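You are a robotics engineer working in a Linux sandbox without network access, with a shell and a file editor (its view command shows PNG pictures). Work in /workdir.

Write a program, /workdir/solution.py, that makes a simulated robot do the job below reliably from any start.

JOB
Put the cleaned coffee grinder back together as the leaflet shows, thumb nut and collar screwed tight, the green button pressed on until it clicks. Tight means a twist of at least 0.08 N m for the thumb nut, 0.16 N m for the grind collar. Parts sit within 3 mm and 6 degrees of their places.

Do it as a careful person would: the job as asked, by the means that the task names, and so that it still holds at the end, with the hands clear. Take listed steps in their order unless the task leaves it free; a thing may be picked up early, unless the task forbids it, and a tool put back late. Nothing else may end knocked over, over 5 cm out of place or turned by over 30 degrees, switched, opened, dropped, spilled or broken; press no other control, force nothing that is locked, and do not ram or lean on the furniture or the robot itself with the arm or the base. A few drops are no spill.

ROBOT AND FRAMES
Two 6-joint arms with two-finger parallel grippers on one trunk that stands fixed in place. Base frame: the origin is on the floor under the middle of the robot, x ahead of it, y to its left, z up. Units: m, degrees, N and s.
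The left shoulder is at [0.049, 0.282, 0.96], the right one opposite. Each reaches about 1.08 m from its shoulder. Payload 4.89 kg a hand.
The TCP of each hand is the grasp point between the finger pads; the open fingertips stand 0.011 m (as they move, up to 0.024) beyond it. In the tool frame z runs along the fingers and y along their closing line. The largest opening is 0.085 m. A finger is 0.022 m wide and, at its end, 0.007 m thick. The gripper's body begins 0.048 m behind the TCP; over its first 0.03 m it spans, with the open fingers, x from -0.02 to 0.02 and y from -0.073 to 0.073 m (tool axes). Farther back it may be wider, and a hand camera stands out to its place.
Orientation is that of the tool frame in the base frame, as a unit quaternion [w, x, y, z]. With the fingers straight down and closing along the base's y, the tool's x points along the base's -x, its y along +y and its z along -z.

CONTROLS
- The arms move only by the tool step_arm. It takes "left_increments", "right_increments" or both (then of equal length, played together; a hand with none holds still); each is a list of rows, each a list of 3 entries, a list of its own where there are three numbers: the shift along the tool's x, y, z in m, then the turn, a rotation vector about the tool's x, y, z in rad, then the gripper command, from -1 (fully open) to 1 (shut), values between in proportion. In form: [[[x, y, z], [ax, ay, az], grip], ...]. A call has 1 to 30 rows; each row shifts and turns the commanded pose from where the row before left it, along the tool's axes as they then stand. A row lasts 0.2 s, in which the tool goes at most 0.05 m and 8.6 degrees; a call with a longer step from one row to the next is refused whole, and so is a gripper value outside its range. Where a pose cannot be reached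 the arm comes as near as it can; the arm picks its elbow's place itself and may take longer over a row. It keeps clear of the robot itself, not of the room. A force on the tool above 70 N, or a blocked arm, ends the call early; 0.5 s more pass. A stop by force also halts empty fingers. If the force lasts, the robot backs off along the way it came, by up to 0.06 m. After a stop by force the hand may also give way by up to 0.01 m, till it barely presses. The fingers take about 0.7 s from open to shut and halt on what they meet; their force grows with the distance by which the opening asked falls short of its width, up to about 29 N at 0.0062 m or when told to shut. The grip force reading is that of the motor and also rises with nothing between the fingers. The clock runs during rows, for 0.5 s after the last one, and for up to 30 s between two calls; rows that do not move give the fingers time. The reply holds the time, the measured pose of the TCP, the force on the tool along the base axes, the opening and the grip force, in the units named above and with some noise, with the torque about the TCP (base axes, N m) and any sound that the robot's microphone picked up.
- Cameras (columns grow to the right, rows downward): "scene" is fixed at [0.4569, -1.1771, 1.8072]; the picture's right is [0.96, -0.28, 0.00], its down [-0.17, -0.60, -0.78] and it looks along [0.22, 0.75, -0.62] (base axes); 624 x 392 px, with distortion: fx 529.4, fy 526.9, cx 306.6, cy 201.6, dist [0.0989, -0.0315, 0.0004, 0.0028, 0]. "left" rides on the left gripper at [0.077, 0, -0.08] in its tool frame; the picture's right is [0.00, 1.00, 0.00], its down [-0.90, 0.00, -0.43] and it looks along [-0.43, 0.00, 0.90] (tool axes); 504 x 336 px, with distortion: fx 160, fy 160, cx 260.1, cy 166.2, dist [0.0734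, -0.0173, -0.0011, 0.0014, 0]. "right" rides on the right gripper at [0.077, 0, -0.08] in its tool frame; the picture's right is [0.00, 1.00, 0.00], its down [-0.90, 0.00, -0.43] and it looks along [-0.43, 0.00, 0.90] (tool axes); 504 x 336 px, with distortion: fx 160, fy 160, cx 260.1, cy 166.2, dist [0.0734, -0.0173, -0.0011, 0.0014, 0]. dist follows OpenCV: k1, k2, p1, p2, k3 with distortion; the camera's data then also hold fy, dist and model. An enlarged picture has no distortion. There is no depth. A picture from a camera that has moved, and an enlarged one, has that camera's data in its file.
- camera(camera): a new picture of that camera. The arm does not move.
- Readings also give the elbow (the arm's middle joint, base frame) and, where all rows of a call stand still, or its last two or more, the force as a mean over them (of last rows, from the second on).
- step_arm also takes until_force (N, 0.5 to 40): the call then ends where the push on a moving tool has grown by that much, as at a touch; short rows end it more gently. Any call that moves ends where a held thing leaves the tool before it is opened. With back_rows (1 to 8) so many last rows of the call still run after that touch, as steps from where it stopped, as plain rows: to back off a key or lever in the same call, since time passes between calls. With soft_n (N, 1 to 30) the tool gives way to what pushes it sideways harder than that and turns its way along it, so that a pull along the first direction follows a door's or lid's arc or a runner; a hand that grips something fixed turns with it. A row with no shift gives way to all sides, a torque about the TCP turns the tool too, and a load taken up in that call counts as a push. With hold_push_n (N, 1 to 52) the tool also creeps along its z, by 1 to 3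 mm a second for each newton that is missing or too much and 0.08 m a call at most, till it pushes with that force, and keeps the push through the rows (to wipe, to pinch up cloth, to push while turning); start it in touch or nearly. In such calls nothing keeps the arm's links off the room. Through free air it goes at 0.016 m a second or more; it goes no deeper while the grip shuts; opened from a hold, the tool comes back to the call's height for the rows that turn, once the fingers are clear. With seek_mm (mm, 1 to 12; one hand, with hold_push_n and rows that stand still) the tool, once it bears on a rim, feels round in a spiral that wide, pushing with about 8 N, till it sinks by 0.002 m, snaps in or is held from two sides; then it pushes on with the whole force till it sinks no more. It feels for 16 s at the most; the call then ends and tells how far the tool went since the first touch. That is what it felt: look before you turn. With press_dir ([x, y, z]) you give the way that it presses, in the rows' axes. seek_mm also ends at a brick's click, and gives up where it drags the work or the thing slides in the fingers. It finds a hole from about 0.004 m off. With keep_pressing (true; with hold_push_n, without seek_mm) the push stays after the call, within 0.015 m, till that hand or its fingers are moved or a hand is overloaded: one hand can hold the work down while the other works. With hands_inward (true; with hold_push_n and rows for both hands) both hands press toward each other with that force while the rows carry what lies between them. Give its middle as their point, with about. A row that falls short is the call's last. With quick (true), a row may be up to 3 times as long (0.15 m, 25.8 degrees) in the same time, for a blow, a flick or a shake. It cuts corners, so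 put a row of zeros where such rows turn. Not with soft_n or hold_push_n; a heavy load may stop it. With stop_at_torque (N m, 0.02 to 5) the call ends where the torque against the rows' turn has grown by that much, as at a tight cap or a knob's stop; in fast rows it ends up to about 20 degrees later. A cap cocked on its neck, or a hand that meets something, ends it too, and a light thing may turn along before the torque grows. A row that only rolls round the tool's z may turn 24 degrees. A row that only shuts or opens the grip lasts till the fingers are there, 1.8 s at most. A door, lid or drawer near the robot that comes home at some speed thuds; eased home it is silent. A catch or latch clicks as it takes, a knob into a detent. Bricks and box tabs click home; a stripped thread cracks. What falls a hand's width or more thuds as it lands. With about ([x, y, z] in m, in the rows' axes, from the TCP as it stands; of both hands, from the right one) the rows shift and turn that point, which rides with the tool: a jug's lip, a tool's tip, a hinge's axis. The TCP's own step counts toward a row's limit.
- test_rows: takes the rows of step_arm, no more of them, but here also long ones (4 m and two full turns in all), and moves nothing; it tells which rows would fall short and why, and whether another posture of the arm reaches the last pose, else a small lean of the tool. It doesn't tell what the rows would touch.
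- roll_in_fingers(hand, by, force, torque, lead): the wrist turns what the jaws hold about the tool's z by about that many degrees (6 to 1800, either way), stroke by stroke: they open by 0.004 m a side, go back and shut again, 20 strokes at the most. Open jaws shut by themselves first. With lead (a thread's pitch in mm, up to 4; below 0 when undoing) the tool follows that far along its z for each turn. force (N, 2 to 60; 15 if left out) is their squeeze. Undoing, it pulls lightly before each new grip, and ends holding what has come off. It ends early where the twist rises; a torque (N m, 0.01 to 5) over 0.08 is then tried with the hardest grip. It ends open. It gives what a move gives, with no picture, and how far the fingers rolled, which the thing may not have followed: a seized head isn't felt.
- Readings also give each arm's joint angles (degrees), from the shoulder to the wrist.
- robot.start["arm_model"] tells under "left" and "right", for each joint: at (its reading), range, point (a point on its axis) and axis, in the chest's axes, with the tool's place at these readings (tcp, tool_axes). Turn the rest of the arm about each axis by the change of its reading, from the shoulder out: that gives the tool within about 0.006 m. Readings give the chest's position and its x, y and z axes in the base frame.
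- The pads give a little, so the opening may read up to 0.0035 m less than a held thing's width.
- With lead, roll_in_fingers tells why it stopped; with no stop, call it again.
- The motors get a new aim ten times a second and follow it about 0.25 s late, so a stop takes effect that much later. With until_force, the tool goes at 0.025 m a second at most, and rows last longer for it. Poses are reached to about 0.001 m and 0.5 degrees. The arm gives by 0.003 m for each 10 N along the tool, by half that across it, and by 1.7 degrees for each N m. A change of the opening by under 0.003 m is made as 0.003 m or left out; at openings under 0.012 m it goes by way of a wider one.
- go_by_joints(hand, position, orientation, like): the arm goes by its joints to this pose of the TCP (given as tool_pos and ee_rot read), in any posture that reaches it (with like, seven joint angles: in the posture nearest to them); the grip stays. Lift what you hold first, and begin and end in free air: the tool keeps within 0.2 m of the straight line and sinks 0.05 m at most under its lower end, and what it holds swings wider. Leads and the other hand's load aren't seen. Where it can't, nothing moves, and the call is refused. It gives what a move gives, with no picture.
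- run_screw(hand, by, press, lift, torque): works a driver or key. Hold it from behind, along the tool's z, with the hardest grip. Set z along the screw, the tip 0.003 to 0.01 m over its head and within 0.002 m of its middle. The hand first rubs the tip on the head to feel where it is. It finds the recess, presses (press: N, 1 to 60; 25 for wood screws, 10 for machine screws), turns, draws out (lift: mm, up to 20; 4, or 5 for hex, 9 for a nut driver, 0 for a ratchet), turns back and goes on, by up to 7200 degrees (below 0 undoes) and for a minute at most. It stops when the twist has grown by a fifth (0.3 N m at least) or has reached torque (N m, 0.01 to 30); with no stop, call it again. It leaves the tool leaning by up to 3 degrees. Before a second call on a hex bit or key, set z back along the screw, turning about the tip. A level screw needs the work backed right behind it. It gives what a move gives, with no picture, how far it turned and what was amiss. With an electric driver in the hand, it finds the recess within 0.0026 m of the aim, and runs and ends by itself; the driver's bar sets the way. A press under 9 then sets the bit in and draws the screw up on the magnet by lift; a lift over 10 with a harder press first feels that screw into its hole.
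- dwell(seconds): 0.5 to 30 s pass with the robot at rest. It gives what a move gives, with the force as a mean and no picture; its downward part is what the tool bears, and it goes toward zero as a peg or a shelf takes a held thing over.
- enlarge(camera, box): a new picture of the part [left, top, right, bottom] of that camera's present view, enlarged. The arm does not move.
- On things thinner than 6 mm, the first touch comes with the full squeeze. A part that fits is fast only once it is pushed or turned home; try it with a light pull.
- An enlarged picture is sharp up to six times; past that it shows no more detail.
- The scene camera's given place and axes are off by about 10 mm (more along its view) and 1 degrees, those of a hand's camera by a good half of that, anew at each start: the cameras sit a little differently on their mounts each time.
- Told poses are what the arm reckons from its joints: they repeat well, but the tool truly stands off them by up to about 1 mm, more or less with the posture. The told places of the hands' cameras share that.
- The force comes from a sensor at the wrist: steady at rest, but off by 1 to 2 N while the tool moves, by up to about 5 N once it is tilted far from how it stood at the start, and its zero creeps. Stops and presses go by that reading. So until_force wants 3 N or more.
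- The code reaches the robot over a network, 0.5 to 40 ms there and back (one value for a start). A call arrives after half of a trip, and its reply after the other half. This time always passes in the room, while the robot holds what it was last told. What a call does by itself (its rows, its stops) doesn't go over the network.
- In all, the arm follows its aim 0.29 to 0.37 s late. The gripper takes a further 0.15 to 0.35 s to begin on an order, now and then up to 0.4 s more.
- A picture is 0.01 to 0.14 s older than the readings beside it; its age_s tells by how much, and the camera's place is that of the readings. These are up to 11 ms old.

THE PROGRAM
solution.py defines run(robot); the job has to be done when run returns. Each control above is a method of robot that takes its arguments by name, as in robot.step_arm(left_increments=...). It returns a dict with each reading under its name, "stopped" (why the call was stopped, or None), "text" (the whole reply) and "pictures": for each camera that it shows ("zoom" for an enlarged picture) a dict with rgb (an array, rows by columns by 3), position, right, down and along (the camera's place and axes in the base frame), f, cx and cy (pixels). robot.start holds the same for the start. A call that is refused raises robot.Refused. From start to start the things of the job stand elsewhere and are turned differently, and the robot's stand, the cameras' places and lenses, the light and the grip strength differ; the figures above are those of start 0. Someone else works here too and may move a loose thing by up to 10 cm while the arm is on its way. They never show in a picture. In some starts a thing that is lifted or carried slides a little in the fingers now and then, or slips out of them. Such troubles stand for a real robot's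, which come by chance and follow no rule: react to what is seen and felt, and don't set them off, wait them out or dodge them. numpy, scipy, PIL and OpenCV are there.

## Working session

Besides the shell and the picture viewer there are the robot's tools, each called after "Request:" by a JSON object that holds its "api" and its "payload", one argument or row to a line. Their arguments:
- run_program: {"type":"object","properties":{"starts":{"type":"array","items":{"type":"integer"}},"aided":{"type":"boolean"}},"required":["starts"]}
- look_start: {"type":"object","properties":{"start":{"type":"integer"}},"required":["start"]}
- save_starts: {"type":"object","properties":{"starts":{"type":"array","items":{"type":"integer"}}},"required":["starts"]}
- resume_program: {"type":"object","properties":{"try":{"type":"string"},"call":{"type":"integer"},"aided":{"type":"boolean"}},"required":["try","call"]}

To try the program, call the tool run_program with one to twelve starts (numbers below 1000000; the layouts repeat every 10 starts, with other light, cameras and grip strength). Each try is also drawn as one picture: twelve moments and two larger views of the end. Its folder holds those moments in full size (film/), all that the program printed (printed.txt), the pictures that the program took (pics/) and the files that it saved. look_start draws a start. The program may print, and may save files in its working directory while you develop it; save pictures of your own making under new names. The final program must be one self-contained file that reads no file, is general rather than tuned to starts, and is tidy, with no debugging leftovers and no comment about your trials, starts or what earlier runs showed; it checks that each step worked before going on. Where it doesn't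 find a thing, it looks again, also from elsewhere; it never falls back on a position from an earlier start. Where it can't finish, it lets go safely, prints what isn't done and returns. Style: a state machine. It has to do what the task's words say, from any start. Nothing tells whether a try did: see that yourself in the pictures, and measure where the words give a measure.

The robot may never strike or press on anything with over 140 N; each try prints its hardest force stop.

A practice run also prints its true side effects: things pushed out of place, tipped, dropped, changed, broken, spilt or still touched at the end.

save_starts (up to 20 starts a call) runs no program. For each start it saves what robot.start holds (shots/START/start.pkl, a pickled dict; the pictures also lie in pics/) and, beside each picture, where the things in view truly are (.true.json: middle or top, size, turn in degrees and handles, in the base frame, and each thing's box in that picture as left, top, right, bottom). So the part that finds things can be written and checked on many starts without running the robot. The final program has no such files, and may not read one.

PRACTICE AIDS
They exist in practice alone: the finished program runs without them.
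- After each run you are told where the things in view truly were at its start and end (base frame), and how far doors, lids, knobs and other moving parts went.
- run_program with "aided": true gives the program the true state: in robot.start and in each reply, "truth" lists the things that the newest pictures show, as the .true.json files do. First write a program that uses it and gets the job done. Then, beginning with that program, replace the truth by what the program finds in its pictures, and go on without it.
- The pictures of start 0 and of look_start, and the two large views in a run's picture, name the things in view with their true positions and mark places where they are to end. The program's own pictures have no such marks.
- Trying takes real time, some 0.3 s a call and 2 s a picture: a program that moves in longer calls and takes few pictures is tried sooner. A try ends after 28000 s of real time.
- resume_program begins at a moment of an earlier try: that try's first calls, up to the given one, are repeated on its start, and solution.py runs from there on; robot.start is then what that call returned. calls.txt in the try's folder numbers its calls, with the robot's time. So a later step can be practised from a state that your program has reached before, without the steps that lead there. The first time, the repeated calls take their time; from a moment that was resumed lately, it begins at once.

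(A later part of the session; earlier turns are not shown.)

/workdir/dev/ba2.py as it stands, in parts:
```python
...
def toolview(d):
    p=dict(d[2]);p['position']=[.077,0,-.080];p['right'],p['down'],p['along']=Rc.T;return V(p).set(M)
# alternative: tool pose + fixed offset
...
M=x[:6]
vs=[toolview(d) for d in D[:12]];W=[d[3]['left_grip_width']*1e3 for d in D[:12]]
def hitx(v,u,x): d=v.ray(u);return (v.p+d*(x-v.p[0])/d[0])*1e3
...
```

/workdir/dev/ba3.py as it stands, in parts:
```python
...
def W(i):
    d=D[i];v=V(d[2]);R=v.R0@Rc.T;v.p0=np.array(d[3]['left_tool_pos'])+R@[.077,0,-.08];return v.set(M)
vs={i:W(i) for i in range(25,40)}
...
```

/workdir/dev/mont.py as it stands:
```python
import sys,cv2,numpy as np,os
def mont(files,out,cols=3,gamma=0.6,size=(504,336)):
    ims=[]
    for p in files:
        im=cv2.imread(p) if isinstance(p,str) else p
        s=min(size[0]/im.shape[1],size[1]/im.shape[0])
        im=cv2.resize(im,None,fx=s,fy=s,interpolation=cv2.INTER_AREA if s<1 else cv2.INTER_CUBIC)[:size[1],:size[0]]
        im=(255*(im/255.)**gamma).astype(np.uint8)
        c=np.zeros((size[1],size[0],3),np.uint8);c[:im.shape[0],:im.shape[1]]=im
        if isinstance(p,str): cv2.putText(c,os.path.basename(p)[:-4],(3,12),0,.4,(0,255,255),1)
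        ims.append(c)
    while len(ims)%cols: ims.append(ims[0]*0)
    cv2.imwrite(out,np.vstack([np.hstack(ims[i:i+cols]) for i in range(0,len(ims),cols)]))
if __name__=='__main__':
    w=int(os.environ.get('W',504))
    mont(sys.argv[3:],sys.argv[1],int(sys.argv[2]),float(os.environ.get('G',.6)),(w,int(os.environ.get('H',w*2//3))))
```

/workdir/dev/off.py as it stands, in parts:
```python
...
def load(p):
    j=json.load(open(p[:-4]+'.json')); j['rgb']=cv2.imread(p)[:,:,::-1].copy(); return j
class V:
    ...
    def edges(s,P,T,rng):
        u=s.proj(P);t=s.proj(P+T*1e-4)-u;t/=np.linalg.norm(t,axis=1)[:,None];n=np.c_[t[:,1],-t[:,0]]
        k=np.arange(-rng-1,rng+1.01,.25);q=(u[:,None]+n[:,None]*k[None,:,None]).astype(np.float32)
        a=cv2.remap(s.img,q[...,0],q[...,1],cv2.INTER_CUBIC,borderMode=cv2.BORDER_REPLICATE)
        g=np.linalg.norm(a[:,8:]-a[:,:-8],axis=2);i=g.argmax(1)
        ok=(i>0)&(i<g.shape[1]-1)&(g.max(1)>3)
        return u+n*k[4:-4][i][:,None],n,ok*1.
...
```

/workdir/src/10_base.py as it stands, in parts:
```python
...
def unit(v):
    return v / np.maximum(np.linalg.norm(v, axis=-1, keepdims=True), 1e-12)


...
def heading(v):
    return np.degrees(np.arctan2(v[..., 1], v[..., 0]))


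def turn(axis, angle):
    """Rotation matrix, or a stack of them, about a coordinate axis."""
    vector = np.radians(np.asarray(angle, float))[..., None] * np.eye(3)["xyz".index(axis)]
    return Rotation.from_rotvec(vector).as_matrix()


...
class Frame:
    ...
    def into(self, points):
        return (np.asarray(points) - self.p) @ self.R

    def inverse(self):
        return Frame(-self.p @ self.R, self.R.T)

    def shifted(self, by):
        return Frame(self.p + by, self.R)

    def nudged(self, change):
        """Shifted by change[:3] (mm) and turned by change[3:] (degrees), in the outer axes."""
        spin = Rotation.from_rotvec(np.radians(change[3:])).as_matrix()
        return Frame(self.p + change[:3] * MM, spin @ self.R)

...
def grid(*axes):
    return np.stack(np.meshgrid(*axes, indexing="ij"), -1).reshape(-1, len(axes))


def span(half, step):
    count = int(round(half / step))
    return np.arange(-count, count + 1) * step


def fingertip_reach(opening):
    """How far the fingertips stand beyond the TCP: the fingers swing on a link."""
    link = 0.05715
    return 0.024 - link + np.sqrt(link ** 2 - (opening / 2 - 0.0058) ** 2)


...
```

View /tmp/a.jpg

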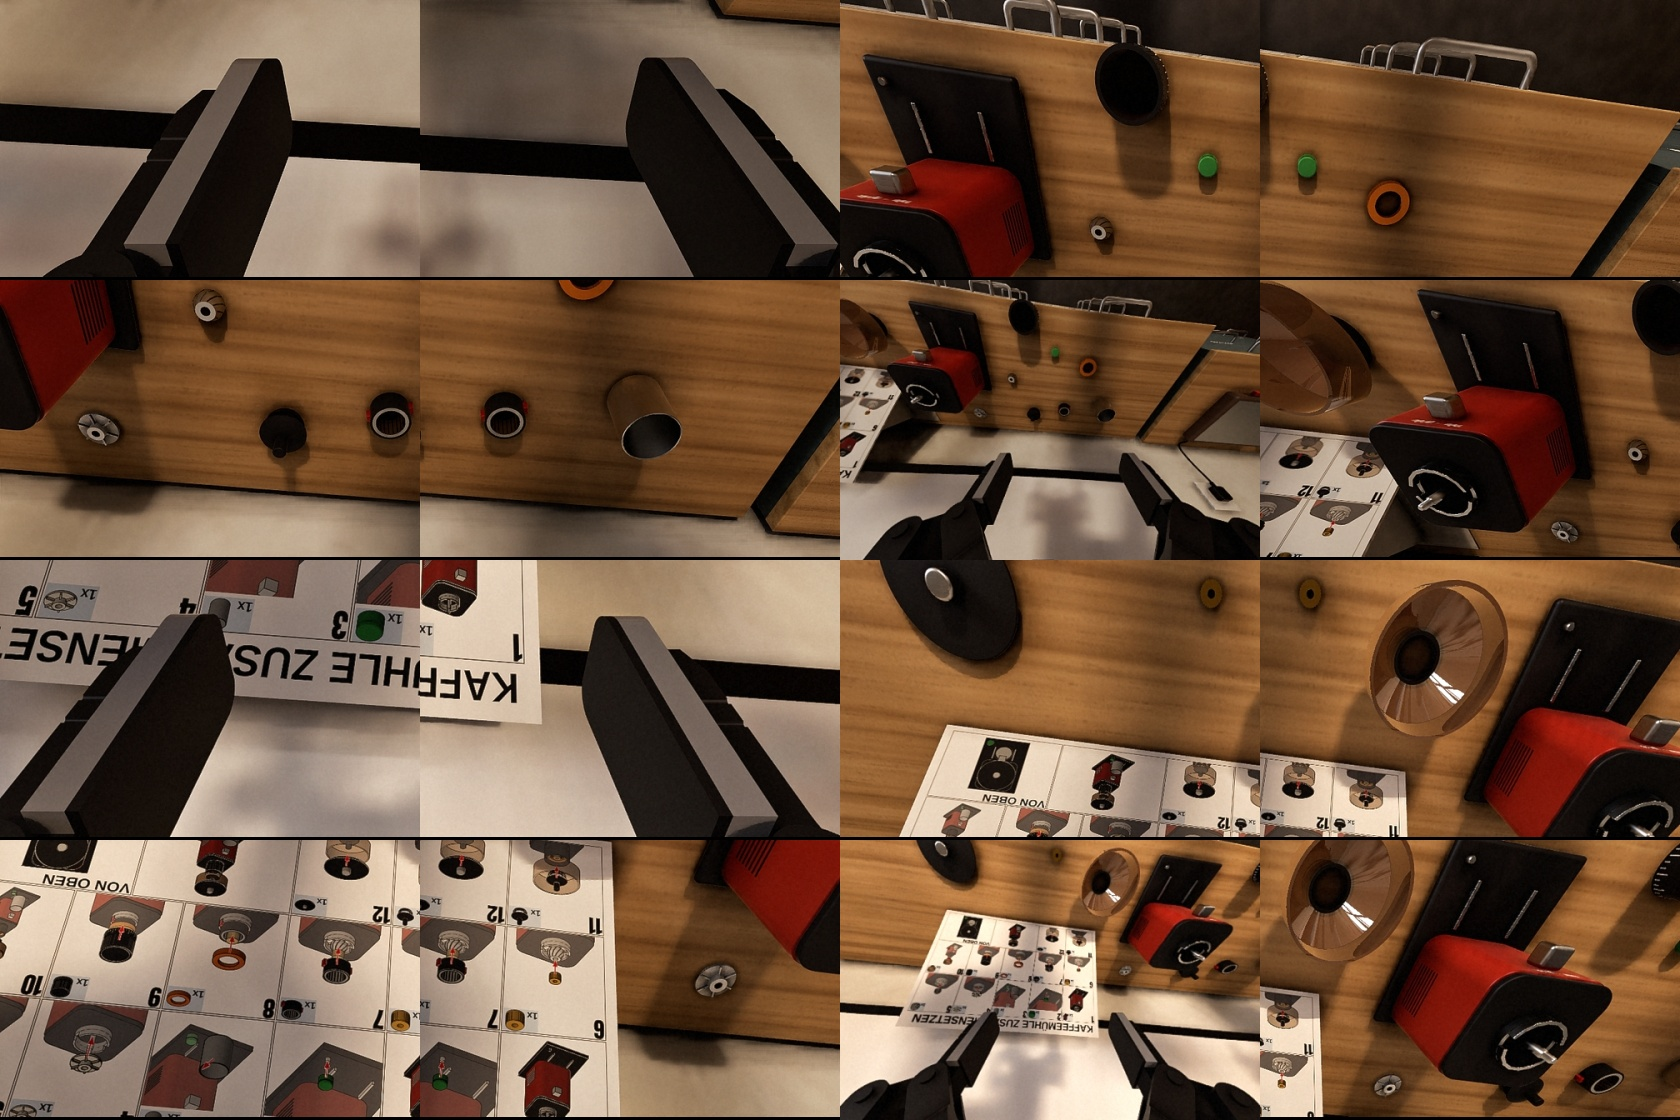

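View /tmp/b.jpg

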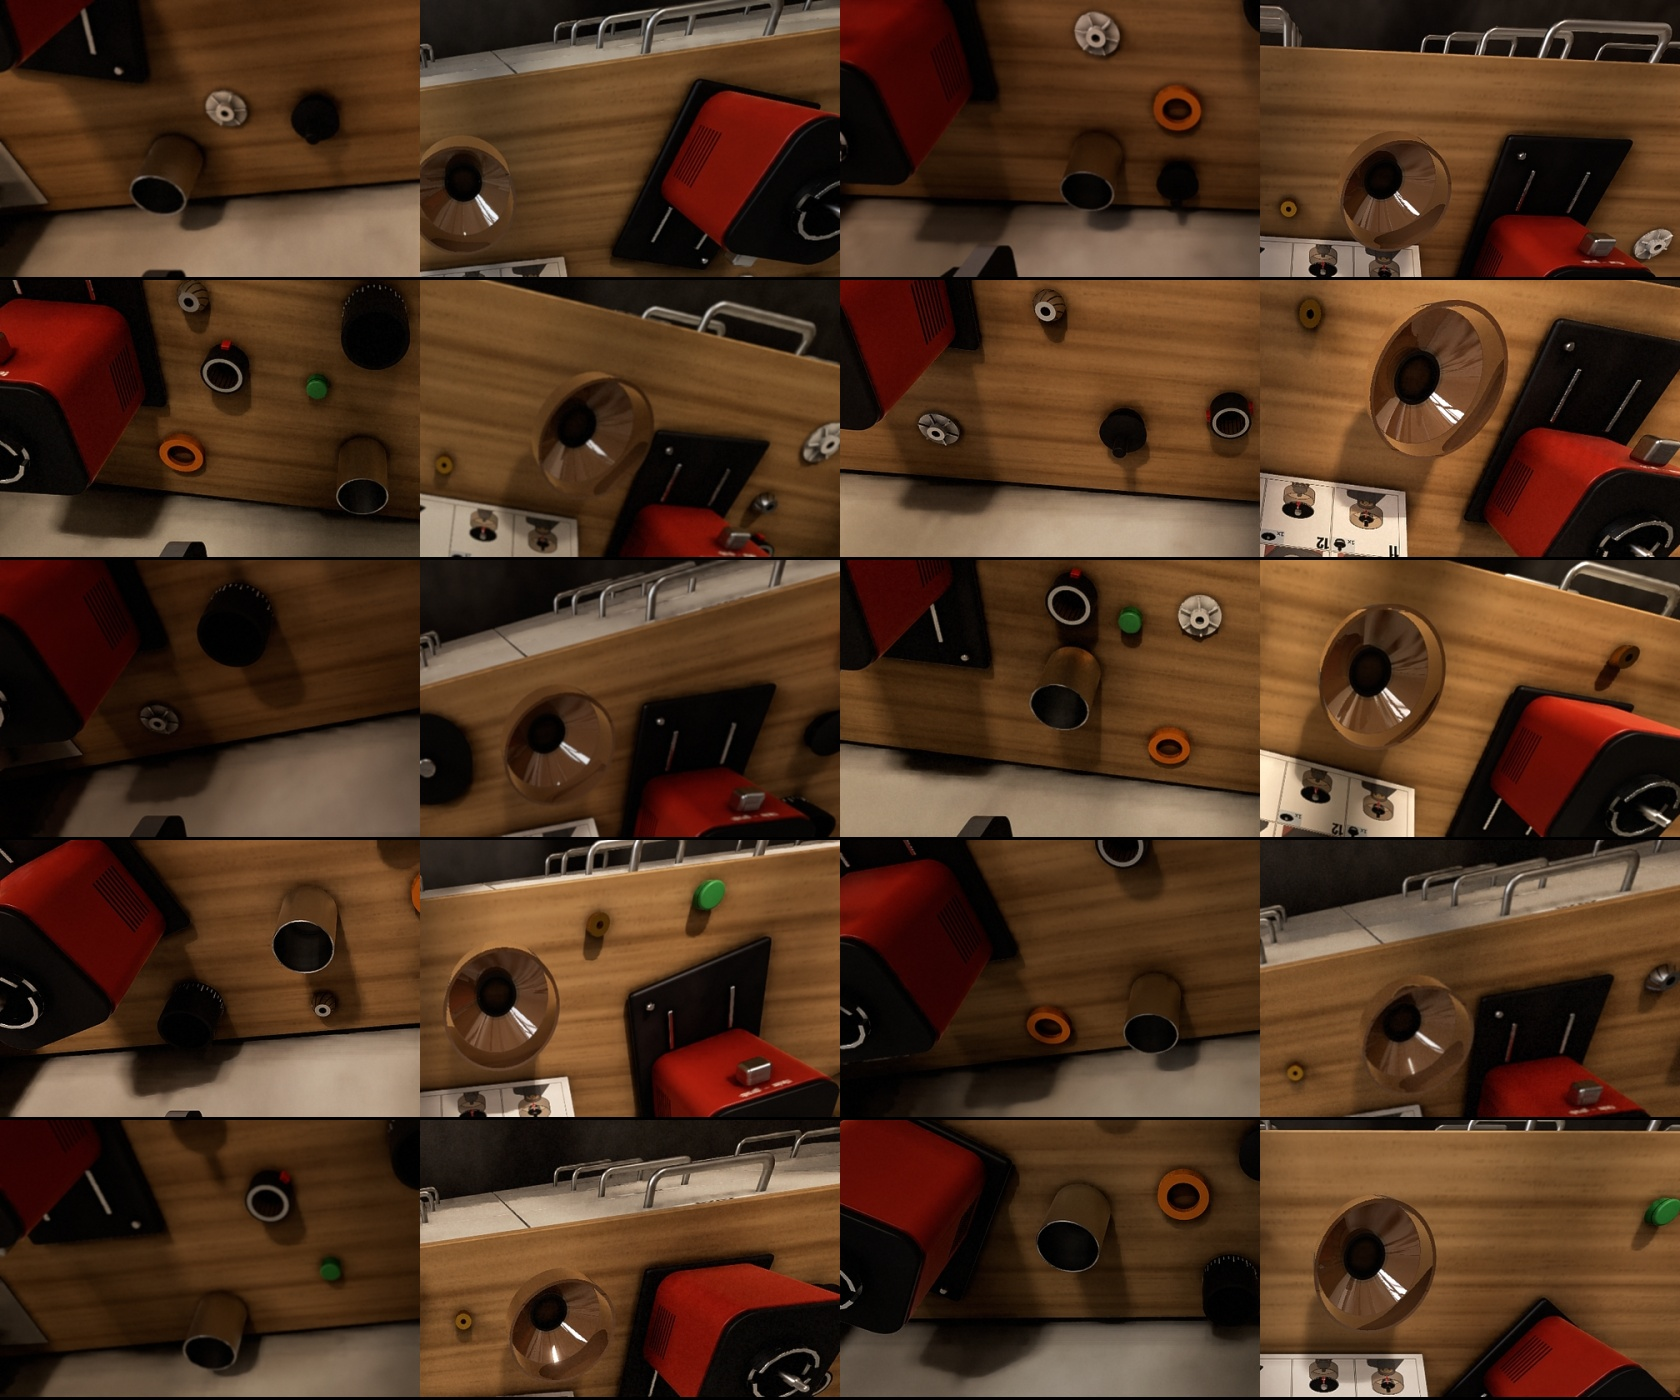

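```bash
cd /workdir; cat > src/20_solids.py <<'E'


# ---------------------------------------------------------------- shapes

@dataclass
class Solid:
    """A union of boxes (x0, x1, y0, y1, z0, z1, corner radius) and tubes (r0, r1, z0, z1), in mm."""
    frame: Frame
    boxes: tuple = ()
    tubes: tuple = ()

    def distance(self, points):
        x, y, z = np.moveaxis(self.frame.into(points) / MM, -1, 0)
        radius = np.hypot(x, y)
        sections = [(np.maximum(radius - r1, r0 - radius if r0 else -r1), z0, z1) for r0, r1, z0, z1 in self.tubes]
        for x0, x1, y0, y1, z0, z1, corner in self.boxes:
            flat = corner_distance(np.maximum(x0 - x, x - x1) + corner, np.maximum(y0 - y, y - y1) + corner)
            sections.append((flat - corner, z0, z1))
        return MM * np.min([corner_distance(flat, np.maximum(z0 - z, z - z1)) for flat, z0, z1 in sections], 0)


def corner_distance(a, b):
    return np.hypot(np.maximum(a, 0), np.maximum(b, 0)) + np.minimum(np.maximum(a, b), 0)


def hand_solid(tool, opening):
    """The fingers and the palm, as far as they can hide something from the hand's camera."""
    half, tip = opening / MM / 2, fingertip_reach(opening) / MM
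    boxes = [(-20, 20, -45, 45, -100, -48, 0)]
    for depth, y0, y1, z0, z1 in ((11, half, half + 7, tip - 38, tip), (8, half + 6, half + 14, tip - 40, tip - 6),
                                  (20, half, max(half + 32, 65), -90, tip - 38)):
        boxes += [(-depth, depth, y0, y1, z0, z1, 0), (-depth, depth, -y1, -y0, z0, z1, 0)]
    return Solid(tool, boxes)


def hidden(points, eye, solids, margin=1 * MM):
    """Which points lie behind one of the solids, seen from the eye."""
    steps = np.geomspace(0.04, 0.9, 36)[:, None]
    along = points[..., None, :] + (eye - points)[..., None, :] * steps
    blocked = np.zeros(points.shape[:-1], bool)
    for solid in solids:
        blocked |= solid.distance(along).min(-1) < margin
    return blocked


# An edge sample is a row: point, tangent, outward direction, radius of its rounding and
# contrast (BRIGHT or DARK: how the inner side looks against the outer one).
POINT, TANGENT, OUTWARD, FILLET, CONTRAST = slice(0, 3), slice(3, 6), slice(6, 9), 9, 10
BRIGHT, DARK, ANY = -1, 1, 0


def edge_rows(points, tangent, outward, fillet, contrast):
    rows = np.empty((len(points), 11))
    rows[:, POINT], rows[:, TANGENT], rows[:, OUTWARD] = points * MM, tangent, outward
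    rows[:, FILLET], rows[:, CONTRAST] = fillet * MM, contrast
    return rows


def line(a, b, outward, contrast, count=8, fillet=0.0):
    a, b = np.array(a, float), np.array(b, float)
    return edge_rows(np.linspace(a, b, count + 2)[1:-1], unit(b - a), outward, fillet, contrast)


def radial(angle):
    angle = np.radians(angle)
    return np.stack([np.cos(angle), np.sin(angle), 0 * angle], -1)


def arc(radius, height, start, end, contrast, fillet=0.0, step=5.0, centre=(0, 0)):
    angles = np.arange(start + step / 2, end, step)
    points = radial(angles) * radius + [*centre, height]
    return edge_rows(points, radial(angles + 90), radial(angles), fillet, contrast)


def pad_edges(opening):
    """Edges of both finger pads in the tool frame: a grey side face and a black gripping face."""
    half, tip = opening / MM / 2, fingertip_reach(opening) / MM
    heel, rows = tip - 37.4, []
    for side in (-1, 1):
        face, inner, outer = side * half, side * (half + 1.46), side * (half + 6.57)
        rows += [line((11, inner, heel), (11, inner, tip - 4), (0, -side, 0), BRIGHT, 14),
                 line((11, outer, heel), (11, outer, tip - 12), (0, side, 0), BRIGHT, 12),
                 line((11, inner, heel), (11, outer, heel), (0, 0, -1), ANY, 5),
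                 line((9.66, inner, tip - 1.34), (9.66, outer, tip - 1.34), UP, ANY, 5),
                 line((-11, face, heel), (-11, face, tip - 4), (-1, 0, 0), DARK, 14),
                 line((-8, face, tip), (8, face, tip), UP, DARK, 10)]
    return np.vstack(rows)
E
cat > src/30_vision.py <<'E'


# ---------------------------------------------------------------- pictures

def told_camera(picture):
    axes = np.array([picture["right"], picture["down"], picture["along"]], float).T
    return Frame(np.array(picture["position"], float), Rotation.from_matrix(axes).as_matrix())


def sample(image, pixels, interpolation=cv2.INTER_LINEAR):
    flat = np.clip(pixels.reshape(-1, 2), -9, 9999).astype(np.float32)
    padded = np.resize(flat, (len(flat) // 1000 + 1, 1000, 2))
    values = cv2.remap(image, padded, None, interpolation, borderMode=cv2.BORDER_REPLICATE)
    return values.reshape(-1, *image.shape[2:])[:len(flat)].reshape(*pixels.shape[:-1], *image.shape[2:])


class View:
    """A picture, the place of its camera and the solids that hide things in it."""

    def __init__(self, picture, camera, blockers=(), wood=None):
        self.camera, self.blockers, self.wood = camera, list(blockers), wood
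        self.focal = np.array([picture["f"], picture.get("fy", picture["f"])])
        self.centre = np.array([picture["cx"], picture["cy"]])
        self.distortion = picture.get("dist", (0.0, 0.0))
        self.image = cv2.GaussianBlur(np.asarray(picture["rgb"], np.float32), (0, 0), 0.8)
        self.size = np.array(self.image.shape[1::-1])
        self.cache = {}

    def project(self, points):
        local = self.camera.into(points)
        flat = local[..., :2] / np.maximum(local[..., 2:], 1e-3)
        square = np.minimum((flat ** 2).sum(-1, keepdims=True), 4)
        return flat * (1 + self.distortion[0] * square + self.distortion[1] * square ** 2) * self.focal + self.centre

    def holds(self, pixels, border=4):
        return ((pixels > border) & (pixels < self.size - 1 - border)).all(-1)

    def pixels_per_metre(self, point):
        return self.focal[0] / max(self.camera.into(point)[2], 0.02)

    def slopes(self, blur):
        """Gradients of the colour's logarithm along the columns and the rows."""
        if blur not in self.cache:
            soft = cv2.GaussianBlur(np.log(self.image + 8), (0, 0), blur)
            self.cache[blur] = [cv2.Sobel(soft, -1, a, 1 - a) * blur / 8 for a in (1, 0)]
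        return self.cache[blur]

    def outline(self, edges, frame):
        """The edge samples in sight: their points, their normals in the picture, their contrast."""
        eye = frame.into(self.camera.p)
        rows = edges(eye)
        across = unit(np.cross(rows[:, TANGENT], rows[:, POINT] - eye))
        across *= np.sign((across * rows[:, OUTWARD]).sum(1))[:, None]
        points = frame.out(rows[:, POINT] + across * rows[:, FILLET, None])
        pixels = self.project(points)
        along = unit(self.project(points + 1e-4 * rows[:, TANGENT] @ frame.R.T) - pixels)
        normal = np.stack([along[:, 1], -along[:, 0]], 1)
        normal *= np.sign((normal * (self.project(points + 1e-4 * across @ frame.R.T) - pixels)).sum(1))[:, None]
        seen = self.holds(pixels) & ~hidden(points, self.camera.p, self.blockers)
        return points[seen], normal[seen], rows[seen, CONTRAST]

    def edge_support(self, edges, frame, shifts, blur):
        """For each shift of the frame and each edge sample, how well the picture's slopes agree (up to 1)."""
        points, normal, contrast = self.outline(edges, frame)
        if not len(points):
            return np.zeros((len(shifts), 0))
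        pixels = self.project(points + shifts[:, None])
        dx, dy = (sample(slope, pixels) for slope in self.slopes(blur))
        outward = dx * normal[:, :1] + dy * normal[:, 1:]
        agreement = (outward ** 2).sum(-1) / ((dx ** 2 + dy ** 2).sum(-1) + 1e-9)
        strength = np.linalg.norm(outward, axis=-1)
        return (2 * agreement - 1) * strength / (strength + 0.08) * (outward.sum(-1) * contrast >= 0)

    def find_edges(self, pixels, normal, contrast, reach):
        """The offset of the best edge along each normal, and whether there is one."""
        offsets = span(reach + 1.5, 0.5)
        colours = sample(self.image, pixels[:, None] + normal[:, None] * offsets[:, None], cv2.INTER_CUBIC)
        change, offsets = colours[:, 4:] - colours[:, :-4], offsets[3:-3]
        strength = np.linalg.norm(change, axis=2) * (change.sum(2) * contrast[:, None] >= 0)
        before, here, after = strength[:, :-2], strength[:, 1:-1], strength[:, 2:]
        peaks = here * (here >= before) * (here > after)
        best = np.arange(len(here)), (peaks / (1 + (offsets / reach) ** 2)).argmax(1)
        between = (before[best] - after[best]) / np.minimum(before[best] - 2 * here[best] + after[best], -1e-6)
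        return offsets[best[1]] + 0.25 * np.clip(between, -1, 1), peaks[best] > 2.5


def best_shift(views, edges, frame, shifts, step):
    """The frame moved by that one of the shifts at which its edges are best supported."""
    support = []
    for view in views:
        blur = max(1, round(0.6 * step * view.pixels_per_metre(frame.p)))
        support.append(view.edge_support(edges, frame, shifts, blur))
    support = np.hstack(support)
    score = support.sum(1) / max(support.shape[1], 20)
    return frame.shifted(shifts[score.argmax()]), float(score.max())


def fit_edges(views, edges, start, freedom, prior=None, reaches=(7, 4, 2.5, 2.5)):
    """Fits a frame so that its edges lie on those of the pictures.

    `freedom` holds how far it may plausibly be from the prior: three shifts (mm) and three
    turns (degrees). Returns the frame and the share of the edge samples that were matched.
    """
    prior, freedom = prior or start, np.array(freedom, float)
    free = freedom > 0
    change = np.r_[(start.p - prior.p) / MM, np.degrees(Rotation.from_matrix(start.R @ prior.R.T).as_rotvec())]

    def misses(values):
        change[free] = values
        frame = prior.nudged(change)
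        return np.concatenate([((view.project(frame.out(local)) - pixels) * normal).sum(1)
                               for view, local, pixels, normal in matches])

    for reach in reaches:
        frame, matches, total = prior.nudged(change), [], 0
        for view in views:
            points, normal, contrast = view.outline(edges, frame)
            if len(points):
                pixels = view.project(points)
                offset, found = view.find_edges(pixels, normal, contrast, reach)
                pixels = pixels + normal * offset[:, None]
                matches.append((view, frame.into(points[found]), pixels[found], normal[found]))
                total += len(points)
        if sum(len(match[1]) for match in matches) < 12:
            return start, 0.0
        for width in (reach / 2, reach / 4):
            weight = 3 / np.sqrt(1 + (misses(change[free]) / width) ** 2) / reach
            result = least_squares(lambda x: np.r_[misses(x) * weight, x / freedom[free]], change[free], method="lm")
            left_over = misses(result.x)
    return prior.nudged(change), float((np.abs(left_over) < 1).sum() / total)


def calibrate_on_fingers(pictures, nominal, opening):
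    """The camera's true frame in the tool frame, and the quality of that fit."""
    views = [View(picture, nominal) for picture in pictures]
    rows = pad_edges(opening)
    tool = Frame()
    for half, step in ((15 * MM, 1.5 * MM), (2.5 * MM, 0.5 * MM)):
        tool, _ = best_shift(views, lambda eye: rows, tool, grid(*[span(half, step)] * 3), step)
    tool, quality = fit_edges(views, lambda eye: rows, tool, (9, 9, 9, 1, 1, 1), reaches=(9, 7, 5, 4, 2.5, 2.5))
    return tool.inverse() @ nominal, quality
E
cat > dev/lib.py <<'E'
import glob,sys,os,pickle,time
exec(''.join(open(f).read() for f in sorted(glob.glob('/workdir/src/*.py'))))
sys.path.insert(0,'/workdir/dev')
from mont import mont
np.set_printoptions(precision=2,suppress=True,linewidth=190)
NOM=Frame(np.array([.077,0,-.08]),Rotation.from_matrix(np.array([[0,1,0],[-.9028,0,-.43],[-.43,0,.9028]]).T).as_matrix())
NAMES={'button':'start button','cup':'grounds cup','paddle':'paddle wheel','cone':'cone burr','nut':'thumb nut','ring':'ring burr','gasket':'gasket','collar':'grind collar','hopper':'bean hopper','guard':'finger guard','lid':'hopper lid'}
def draw(v,P,s=2,g=.6,col=(0,255,0)):
    a=(255*(np.clip(v.image[:,:,::-1],0,255)/255.)**g).astype(np.uint8);a=cv2.resize(a,None,fx=s,fy=s,interpolation=cv2.INTER_CUBIC)
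    for u in v.project(P) if len(P) else []: cv2.circle(a,tuple(np.round((np.clip(u,-99,9999)+.5)*s-.5).astype(int).tolist()),1,col,-1)
    return a
E
cat > dev/t_cal.py <<'E'
from lib import *
out={}
for s in range(10):
    D,T,S=pickle.load(open(f'/workdir/keep/s{s}.pkl','rb'))
    for h in ('left','right'):
        F=[d for d in D if d[0]=='finger' and d[1]==h];t=time.time()
        m,q=calibrate_on_fingers([d[2] for d in F],NOM,0.0852);out[s,h]=(m.p,m.R)
        errs=[]
        for d in D:
            if d[0] in('tile','body') and d[1]==h:
                tool=Frame(np.array(d[3][h+'_tool_pos']),told_camera(d[2]).R@NOM.R.T);v=View(d[2],tool@m)
                for n,e in (('ring burr',np.vstack([arc(19,26,0,360,BRIGHT),arc(15.4,26,0,360,DARK)])),('thumb nut',np.vstack([arc(9,14,0,360,ANY),arc(3,14,0,360,DARK)]))):
                    f=Frame(np.r_[T[n]['centre'][:2],.822])
                    if v.holds(v.project(f.p),30):
                        f2,_=best_shift([v],lambda _:e,f,grid(span(.01,.001),span(.01,.001),[0]),.001)
                        f2,q2=fit_edges([v],lambda _:e,f2,(9,9,0,0,0,0),reaches=(3,2));errs.append(((f2.p-f.p)[:2]/MM).round(1).tolist())
        print(s,h,F[0][3][h+'_grip_width'],(m.p-NOM.p)/MM,np.degrees(Rotation.from_matrix(m.R@NOM.R.T).as_rotvec()),round(q,2),round(time.time()-t,1),errs[:2])
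pickle.dump(out,open('/workdir/keep/mounts.pkl','wb'))
E
cd dev; python3 t_cal.py
```

```text
0 left 0.0852 [-4.81 -2.36  8.42] [ 0.7  -0.02  0.41] 0.95 0.4 [[-0.4, -0.3]]
0 right 0.0852 [4.9  3.19 0.57] [ 0.08 -0.79  0.02] 0.97 0.3 [[0.2, -0.6], [0.1, -0.4]]
1 left 0.0853 [-1.85  4.28 -5.82] [ 0.11  0.22 -0.21] 0.93 0.3 [[-0.3, 0.4]]
1 right 0.0853 [11.6  -0.74 -8.53] [0.22 0.27 0.47] 0.98 0.3 [[0.0, -0.7], [-0.1, -0.7]]
2 left 0.0851 [-3.48 -5.92  3.45] [0.4  0.03 0.03] 0.93 0.3 [[-2.1, -0.6], [-2.2, -0.7]]
2 right 0.0851 [  2.21  -1.83 -14.44] [-0.41 -0.13 -0.09] 0.95 0.3 [[-0.3, -0.2], [-0.5, -0.3]]
3 left 0.0852 [-1.75 -6.21  7.1 ] [0.26 1.   0.37] 0.97 0.3 [[-1.4, -1.0], [-1.4, -1.0]]
3 right 0.0852 [-3.28  2.8  10.99] [ 0.31  0.01 -0.06] 0.93 0.3 [[-0.7, -0.1], [-0.7, -0.1]]
4 left 0.0853 [-7.38 -4.83  6.99] [-0.4  -0.27 -0.16] 0.93 0.3 []
4 right 0.0853 [-0.05  1.2  -6.74] [-0.14  0.5   0.13] 0.94 0.3 [[0.4, -0.4]]
5 left 0.0851 [-2.53  2.92 -0.44] [ 0.22  0.19 -0.48] 0.95 0.3 [[0.2, 0.4], [0.8, 0.6]]
5 right 0.0851 [ 1.17 -3.58 -3.78] [-0.42  0.17 -0.01] 0.96 0.3 [[-13.0, -10.6], [-0.1, 0.1]]
6 left 0.0853 [ 4.36 -1.57 -5.82] [-0.08  0.64  0.23] 0.96 0.3 [[-0.8, -0.6], [-0.9, -0.6]]
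6 right 0.0853 [-9.89 -1.81  5.52] [-0.15 -0.7  -0.23] 0.96 0.3 [[0.6, -0.3]]
7 left 0.0852 [-0.88  1.1   7.41] [0.17 0.38 0.16] 0.94 0.3 [[-1.3, -0.1]]
7 right 0.0852 [-5.89  0.62  1.54] [-0.23 -0.39  0.08] 0.97 0.3 [[1.2, 0.3], [1.2, 0.3]]
8 left 0.0851 [-0.58 -1.04 13.42] [-0.58 -0.56  0.21] 0.92 0.3 [[0.3, 0.6]]
8 right 0.0851 [-3.6  -5.96 -4.56] [-0.75  0.2   0.25] 0.97 0.3 [[-0.5, -0.6], [-0.5, -0.6]]
9 left 0.0852 [2.32 3.2  7.74] [-0.4   0.75 -0.24] 0.9 0.3 [[-0.3, -0.3]]
9 right 0.0852 [-2.78 -3.72  3.14] [-0.41 -0.1  -0.41] 0.97 0.3 [[-0.1, 0.3]]
```

```bash
cd /workdir/dev; sed -i 's/((15 \* MM, 1.5 \* MM), (2.5/((24 * MM, 1.5 * MM), (2.5/' ../src/30_vision.py; cat >> lib.py <<'E'
def survey(s,tags=('tile',)):
    D,T,S=pickle.load(open(f'/workdir/keep/s{s}.pkl','rb'));M=pickle.load(open('/workdir/keep/mounts.pkl','rb'));V=[]
    for d in D:
        h=d[1]
        if d[0] in tags:
            tool=Frame(np.array(d[3][h+'_tool_pos']),told_camera(d[2]).R@NOM.R.T)
            v=View(d[2],tool@Frame(*M[s,h]),[hand_solid(tool,.085)]);v.hand=h;v.tag=d[0];V.append(v)
    tr={k:Frame(np.r_[T[n]['centre'][:2],.822],turn('z',T[n]['yaw'])) for k,n in NAMES.items()}
    b=T['grinder body'];R=turn('z',b['yaw']-90);tr['body']=Frame(np.r_[b['centre'][:2],.822]-.04*R[:,0],R)
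    b=T['leaflet'];tr['leaflet']=Frame(np.r_[b['centre'][:2],.822],turn('z',b['yaw']-90))
    return V,tr,S
E
cat > t_col.py <<'E'
from lib import *
P={'button':(6,15),'paddle':(6.5,12),'paddle2':(15,4),'cone':(6.6,18),'nut':(6,14),'ring':(17.2,26),'gasket':(20.5,11),'collar':(20,50),'guard':(17,26),'lid':(40,10),'lid2':(4,29),'hopper':(18,15),'hopper2':(35,32),'cup':(15,70),'cup2':(27.2,70),'cone2':(35,0)}
A={k:[] for k in P}
for s in range(10):
    V,tr,S=survey(s);W={}
    for h in('left','right'):
        px=np.vstack([v.image.reshape(-1,3)[::7] for v in V if v.hand==h])
        m=(px[:,0]>1.25*px[:,1])&(px[:,0]<2.6*px[:,1])&(px[:,1]>1.6*px[:,2])&(px[:,0]>25);W[h]=np.median(px[m],0)
    print(s,W)
    for v in V:
        for k,(r,z) in P.items():
            u=v.project(tr[k.strip('2')].out(arc(r,z,0,360,0,step=20)[:,:3]))
            if v.holds(u).all():
                c=np.median(sample(v.image,u),0);w=W[v.hand]
                f=lambda c:np.array([(c[0]-c[1])/(c[0]+c[1]+4),(c[1]-c[2])/(c[1]+c[2]+4)])
                A[k].append(np.r_[f(c),f(c)-f(w),c.sum()/w.sum(),c[0]/w[0],c[2]/w[1]])
for k in A:
    q=np.percentile(A[k],[0,15,50,85,100],axis=0);print(k,len(A[k]));print(' | '.join(' '.join('%.2f'%x for x in c) for c in q.T))
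E
python3 t_col.py
```

```text
0 {'left': array([82.87, 48.37, 20.04], dtype=float32), 'right': array([100.52,  68.22,  36.01], dtype=float32)}
1 {'left': array([93.98, 55.8 , 26.3 ], dtype=float32), 'right': array([104.33,  67.38,  35.3 ], dtype=float32)}
2 {'left': array([93.26, 58.84, 26.16], dtype=float32), 'right': array([99.39, 65.64, 31.57], dtype=float32)}
3 {'left': array([117.23,  72.68,  34.73], dtype=float32), 'right': array([128.78,  82.06,  42.03], dtype=float32)}
4 {'left': array([67.64, 38.74, 15.58], dtype=float32), 'right': array([95.23, 60.53, 30.05], dtype=float32)}
5 {'left': array([99.07, 61.74, 27.59], dtype=float32), 'right': array([124.75,  82.18,  40.14], dtype=float32)}
6 {'left': array([115.2 ,  72.32,  35.87], dtype=float32), 'right': array([124.96,  81.96,  42.95], dtype=float32)}
7 {'left': array([83.55, 53.04, 24.67], dtype=float32), 'right': array([114.58,  74.85,  37.82], dtype=float32)}
8 {'left': array([83.33, 50.51, 21.53], dtype=float32), 'right': array([117.45,  76.09,  38.38], dtype=float32)}
9 {'left': array([87.6 , 57.45, 28.21], dtype=float32), 'right': array([119.34,  80.52,  43.87], dtype=float32)}
button 20
-0.46 -0.43 -0.39 -0.37 0.06 | 0.08 0.45 0.47 0.53 0.57 | -0.69 -0.66 -0.62 -0.60 -0.14 | -0.25 0.11 0.12 0.15 0.18 | 0.47 0.60 0.66 0.84 1.36 | 0.19 0.26 0.30 0.36 1.02 | 0.21 0.33 0.40 0.52 1.17
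paddle 20
0.04 0.05 0.06 0.10 0.58 | 0.05 0.06 0.07 0.09 0.26 | -0.17 -0.17 -0.16 -0.14 0.37 | -0.30 -0.29 -0.28 -0.24 -0.07 | 0.14 1.43 2.34 2.60 2.78 | 0.13 1.22 1.69 1.87 1.99 | 0.10 1.22 2.11 2.26 2.43
paddle2 19
0.06 0.07 0.08 0.12 0.64 | 0.06 0.08 0.09 0.12 0.27 | -0.16 -0.15 -0.14 -0.13 0.42 | -0.28 -0.27 -0.25 -0.23 -0.05 | 0.14 0.88 1.55 1.94 1.96 | 0.12 0.73 1.19 1.43 1.45 | 0.10 0.71 1.30 1.62 1.66
cone 17
0.06 0.08 0.09 0.10 0.13 | 0.07 0.08 0.09 0.14 0.15 | -0.16 -0.16 -0.14 -0.13 -0.08 | -0.31 -0.28 -0.26 -0.22 -0.17 | 0.09 0.67 1.03 1.49 1.74 | 0.08 0.50 0.78 1.10 1.27 | 0.06 0.55 0.88 1.28 1.55
nut 19
0.17 0.20 0.21 0.26 0.36 | 0.55 0.61 0.64 0.72 0.76 | -0.02 -0.00 0.00 0.05 0.13 | 0.25 0.29 0.33 0.43 0.45 | 0.32 0.51 0.97 1.08 1.30 | 0.41 0.61 1.08 1.19 1.39 | 0.05 0.06 0.21 0.27 0.40
ring 13
0.05 0.05 0.07 0.08 0.10 | 0.05 0.06 0.08 0.08 0.10 | -0.17 -0.16 -0.16 -0.15 -0.15 | -0.30 -0.29 -0.28 -0.26 -0.26 | 0.03 0.97 1.23 1.58 1.76 | 0.02 0.72 0.91 1.14 1.27 | 0.02 0.84 1.11 1.37 1.53
gasket 17
0.12 0.38 0.40 0.43 0.43 | 0.09 0.67 0.76 0.77 0.79 | -0.09 0.15 0.17 0.18 0.18 | -0.23 0.30 0.40 0.42 0.44 | 0.11 0.91 1.14 1.22 1.53 | 0.09 1.19 1.51 1.57 1.87 | 0.09 0.09 0.10 0.13 0.19
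collar 15
-0.01 0.01 0.05 0.11 0.14 | -0.02 -0.01 0.03 0.04 0.07 | -0.24 -0.21 -0.18 -0.12 -0.09 | -0.39 -0.38 -0.34 -0.31 -0.27 | 0.01 0.02 0.02 0.03 0.03 | 0.01 0.01 0.02 0.02 0.02 | 0.01 0.01 0.02 0.02 0.03
guard 13
0.08 0.12 0.13 0.17 0.18 | 0.05 0.06 0.10 0.13 0.16 | -0.13 -0.12 -0.09 -0.08 -0.05 | -0.31 -0.28 -0.27 -0.21 -0.18 | 0.05 0.06 0.09 0.11 0.13 | 0.05 0.05 0.07 0.10 0.12 | 0.04 0.05 0.06 0.07 0.10
lid 8
0.06 0.07 0.10 0.12 0.12 | 0.02 0.04 0.07 0.09 0.09 | -0.13 -0.13 -0.10 -0.09 -0.08 | -0.28 -0.27 -0.24 -0.23 -0.21 | 0.12 0.12 0.13 0.17 0.18 | 0.09 0.10 0.11 0.14 0.15 | 0.09 0.09 0.11 0.16 0.16
lid2 12
0.02 0.05 0.07 0.08 0.09 | 0.03 0.05 0.08 0.10 0.12 | -0.17 -0.15 -0.13 -0.13 -0.12 | -0.27 -0.25 -0.23 -0.22 -0.22 | 0.78 0.89 1.07 1.25 1.51 | 0.61 0.69 0.81 0.92 1.08 | 0.62 0.75 0.92 1.13 1.43
hopper 12
0.08 0.12 0.14 0.18 0.23 | 0.04 0.07 0.10 0.12 0.12 | -0.10 -0.09 -0.06 -0.02 0.01 | -0.28 -0.23 -0.21 -0.20 -0.18 | 0.03 0.03 0.04 0.04 0.05 | 0.03 0.03 0.04 0.04 0.05 | 0.01 0.02 0.03 0.03 0.03
hopper2 11
0.20 0.20 0.21 0.23 0.24 | 0.21 0.22 0.23 0.26 0.29 | -0.01 0.00 0.01 0.02 0.02 | -0.11 -0.09 -0.07 -0.06 -0.04 | 0.62 0.65 0.68 0.76 0.78 | 0.61 0.64 0.67 0.75 0.77 | 0.34 0.37 0.39 0.45 0.47
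cup 12
-0.00 0.08 0.11 0.14 0.15 | 0.04 0.09 0.10 0.16 0.18 | -0.19 -0.14 -0.13 -0.11 -0.08 | -0.31 -0.27 -0.24 -0.21 -0.19 | 0.05 0.07 0.12 0.21 0.31 | 0.03 0.06 0.10 0.17 0.26 | 0.04 0.05 0.08 0.15 0.21
cup2 12
0.07 0.08 0.11 0.16 0.22 | 0.06 0.08 0.12 0.16 0.23 | -0.15 -0.15 -0.12 -0.06 0.00 | -0.31 -0.27 -0.24 -0.20 -0.11 | 0.21 0.54 0.88 1.09 1.34 | 0.20 0.43 0.69 0.84 0.98 | 0.12 0.36 0.71 0.92 1.14
cone2 13
0.15 0.21 0.23 0.24 0.26 | 0.09 0.31 0.34 0.40 0.40 | -0.07 -0.02 -0.00 0.01 0.03 | -0.22 -0.04 -0.01 0.02 0.08 | 0.13 0.71 1.03 1.20 1.30 | 0.11 0.73 1.02 1.16 1.25 | 0.10 0.29 0.47 0.60 0.67
```

```bash
cd /workdir/dev; cat > ba5.py <<'E'
from lib import *
M=pickle.load(open('../keep/mounts.pkl','rb'))
from off import load
def Z(n,h):
    p=load(f'../keep/003/{n:03d}_zoom.png');tool=told_camera(p)@Frame(np.array([.0776,.0003,-.0797] if h=='left' else [.0771,.0003,-.0806]),NOM.R).inverse()
    return View(p,tool@Frame(*M[1,h]),[hand_solid(tool,.085)])
def shape(views,make,x,frame,per=(.3,.3,.3),reaches=(8,6,4,3,2),pw=.3):
    """shape parameters x, common xy+yaw, small per-view shifts"""
    n=len(x);y=np.r_[x,np.zeros(3+3*len(views))];y0=y.copy()
    def fr(y,i): return frame.nudged(np.r_[np.r_[y[n:n+2],0]+y[n+3+3*i:n+6+3*i],0,0,y[n+2]])
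    def pts(y,i,v,yy):
        f=fr(y,i);eye=fr(yy,i).into(v.camera.p);rows=make(y[:n],eye)
        ac=unit(np.cross(rows[:,TANGENT],rows[:,POINT]-eye));ac*=np.sign((ac*rows[:,OUTWARD]).sum(1))[:,None]
        return f.out(rows[:,POINT]+ac*rows[:,FILLET,None]),rows,ac,f
    for r in reaches:
        obs=[];yy=y.copy()
        for i,v in enumerate(views):
            P,rows,ac,f=pts(y,i,v,yy);u=v.project(P);t=unit(v.project(P+1e-4*rows[:,TANGENT]@f.R.T)-u);nn=np.c_[t[:,1],-t[:,0]]
            nn*=np.sign((nn*(v.project(P+1e-4*ac@f.R.T)-u)).sum(1))[:,None]
            o,ok=v.find_edges(u,nn,rows[:,CONTRAST],r);obs.append((u+nn*o[:,None],nn,ok&v.holds(u)&~hidden(P,v.camera.p,v.blockers)))
        def res(y): return [(((v.project(pts(y,i,v,yy)[0])-e)*nn).sum(1))[ok] for i,(v,(e,nn,ok)) in enumerate(zip(views,obs))]
        for _ in range(2):
            w=1/np.sqrt(1+(np.concatenate(res(y))/(r/4))**2)
            y=least_squares(lambda y:np.r_[np.concatenate(res(y))*w,(y-y0)*np.r_[np.ones(n)*pw,.1,.1,.1,np.tile(1/np.array(per),len(views))]]).x
    print(y[:n],y[n:n+3],[round(float(np.median(abs(a))),2) for a in res(y)])
    return [draw(v,pts(y,i,v,y)[0]) for i,v in enumerate(views)]
def A(e,r,h,half,c=ANY,fil=0):
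    a=heading(e)+(180 if half<0 else 0);half=abs(half);return arc(r-fil,h-fil,a-half,a+half-.01,c,fil)
if __name__=='__main__':
  F=lambda x,y:Frame(np.array([x,y,.822]))
  ims=[]
  print('nut');shape([Z(i,'right') for i in(91,93,96)],lambda x,e:np.vstack([A(e,x[0],x[1],180),A(e,x[2],x[1],180,DARK),A(e,x[3],0,60)]),[9,14,3,9],F(.765,-.368))
  print('lid');ims+=shape([Z(i,'right') for i in(100,103,105)],lambda x,e:np.vstack([A(e,x[0],x[1],-90,DARK,1),A(e,x[0],x[2],45,DARK,1),A(e,x[3],x[4],-90,BRIGHT,1.5)]),[56,11,8,10,29],F(.705,-.476))[2:]
  print('hopper');ims+=shape([Z(i,'right') for i in(82,84,86)],lambda x,e:np.vstack([A(e,x[0],x[1],180),A(e,x[2],x[1],180)]+([A(e,x[0],x[3],45)] if np.hypot(*e[:2])>.06 else [])+([A(e,x[4],0,60,DARK)] if np.hypot(*e[:2])>.12 else [A(e,x[5],x[6],180,DARK),A(e,x[7],x[8],-120)])),[55,85,52.5,45,23,20,18,52,45],F(.731,-.256))
  print('button');ims+=shape([Z(i,'left') for i in(14,16,19)],lambda x,e:np.vstack([A(e,x[0],x[1],-100,ANY,x[2])]+([A(e,x[3],0,70)] if np.hypot(*e[:2])>.04 else [])),[11,15,2.5,11],F(.863,.320),pw=np.array([.3,9,.3,.3]))[2:]
  print('guard');ims+=shape([Z(i,'left') for i in(61,65)],lambda x,e:np.vstack([A(e,x[0],x[1],-120,DARK),A(e,x[2],55,-90,DARK,x[3]),A(e,x[4],0,40,DARK)]),[25,24,6.5,2,18.5],F(.996,.195))[1:]
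  D=pickle.load(open('../keep/d004.pkl','rb'))
  def W(i):
    d=D[i];tool=Frame(np.array(d[3]['left_tool_pos']),told_camera(d[2]).R@NOM.R.T);return View(d[2],tool@Frame(*M[1,'left']),[hand_solid(tool,.085)])
  G=Frame(np.array([.8289,-.0603,.822]),turn('z',177.7))
  def rim(x,e):
    L=[]
    for o in (0,180):
        an=o+np.linspace(-90+x[3],90-x[3],8)
        for a,b in zip(an,an[1:]):
            for r,c in ((x[0],BRIGHT),(x[1],DARK)): L.append(line(radial(a)*r+UP*x[2],radial(b)*r+UP*x[2],radial((a+b)/2),c,5))
        for a,s in ((an[0],-90),(an[-1],90)): L.append(line(radial(a)*x[0]+UP*x[2],radial(a)*x[1]+UP*x[2],radial(a+s),BRIGHT,3))
    return np.vstack(L)
  print('rim');ims+=shape([W(i) for i in(25,27,29,31)]+[Z(i,'right') for i in(111,115)],rim,[25.8,22.4,166,13],G)[3:4]
  def cap(x,e):
    h,c,z,f,zr,hr=x;L=[rim([25.8,22.4,166,13],e)];e=e/MM
    for a in (0,90,180,270):
        n,t=radial(a),radial(a+90)
        if e@n<50: L.append(line(n*(h-f)-t*(h-c)+UP*(z-f),n*(h-f)+t*(h-c)+UP*(z-f),n,DARK,12,f))
        elif e@n>75: L.append(line(n*hr-t*(h-c)+UP*zr,n*hr+t*(h-c)+UP*zr,n,DARK,12))
        if e@radial(a+45)<20: L.append(arc(c-f,z-f,a,a+90,DARK,f,10,((n+t)*(h-c))[:2]))
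        elif e@radial(a+45)>120: L.append(arc(c+hr-h,zr,a+20,a+70,DARK,0,10,((n+t)*(h-c))[:2]))
    return np.vstack(L)
  print('cap');ims+=shape([W(i) for i in(26,28,30,32,25,31)]+[Z(i,'right') for i in(111,113)],cap,[55,16,150,2,142,55],G)[1::5]
  def front(x,e):
    L=[arc(x[2],x[3],0,360,ANY,0,15,x[:2])];a=heading(e-np.r_[x[:2],0]*MM)
    for s in (1,-1):
        q=np.r_[x[:2],0]+radial(a+90*s)*4;L.append(line(q+UP*16,q+UP*20,radial(a+90*s),BRIGHT,5))
        for k in (1,-1): L.append(line((64,s*x[4]+k*x[5],x[6]),(104,s*x[4]+k*x[5],x[6]),(0,k,0),BRIGHT))
        if e[1]*s<.06:L.append(line((60,s*(70-x[8]),x[7]-x[8]),(130,s*(70-x[8]),x[7]-x[8]),(0,s,0),DARK,8,x[8]))
    if e[0]>.15: L.append(line((140-x[8],-60,x[8]),(140-x[8],60,x[8]),(1,0,0),DARK,14,x[8]))
    if e[0]>.09: L.append(line((x[9],-35,x[7]),(x[9],35,x[7]),(1,0,0),BRIGHT,14))
    return np.vstack(L)
  print('front');ims+=shape([W(i) for i in(33,35,36,38,34,37,39)],front,[121.5,52,2.8,22,31.5,1.5,20,14,4,55],G)[1:4]
  mont(ims,'/tmp/a.jpg',3,1,(600,400))
E
python3 ba5.py
```

```text
nutTraceback (most recent call last):
  File "/workdir/dev/ba5.py", line 32, in <module>
    print('nut');shape([Z(i,'right') for i in(91,93,96)],lambda x,e:np.vstack([A(e,x[0],x[1],180),A(e,x[2],x[1],180,DARK),A(e,x[3],0,60)]),[9,14,3,9],F(.765,-.368))
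                 ~~~~~^^^^^^^^^^^^^^^^^^^^^^^^^^^^^^^^^^^^^^^^^^^^^^^^^^^^^^^^^^^^^^^^^^^^^^^^^^^^^^^^^^^^^^^^^^^^^^^^^^^^^^^^^^^^^^^^^^^^^^^^^^^^^^^^^^^^^^^^^^^^^^
  File "/workdir/dev/ba5.py", line 24, in shape
    y=least_squares(lambda y:np.r_[np.concatenate(res(y))*w,(y-y0)*np.r_[np.ones(n)*pw,.1,.1,.1,np.tile(1/np.array(per),len(views))]]).x
      ~~~~~~~~~~~~~^^^^^^^^^^^^^^^^^^^^^^^^^^^^^^^^^^^^^^^^^^^^^^^^^^^^^^^^^^^^^^^^^^^^^^^^^^^^^^^^^^^^^^^^^^^^^^^^^^^^^^^^^^^^^^^^^^^
    return func(*args, **kwargs)
TypeError: least_squares() missing 1 required positional argument: 'x0'
```

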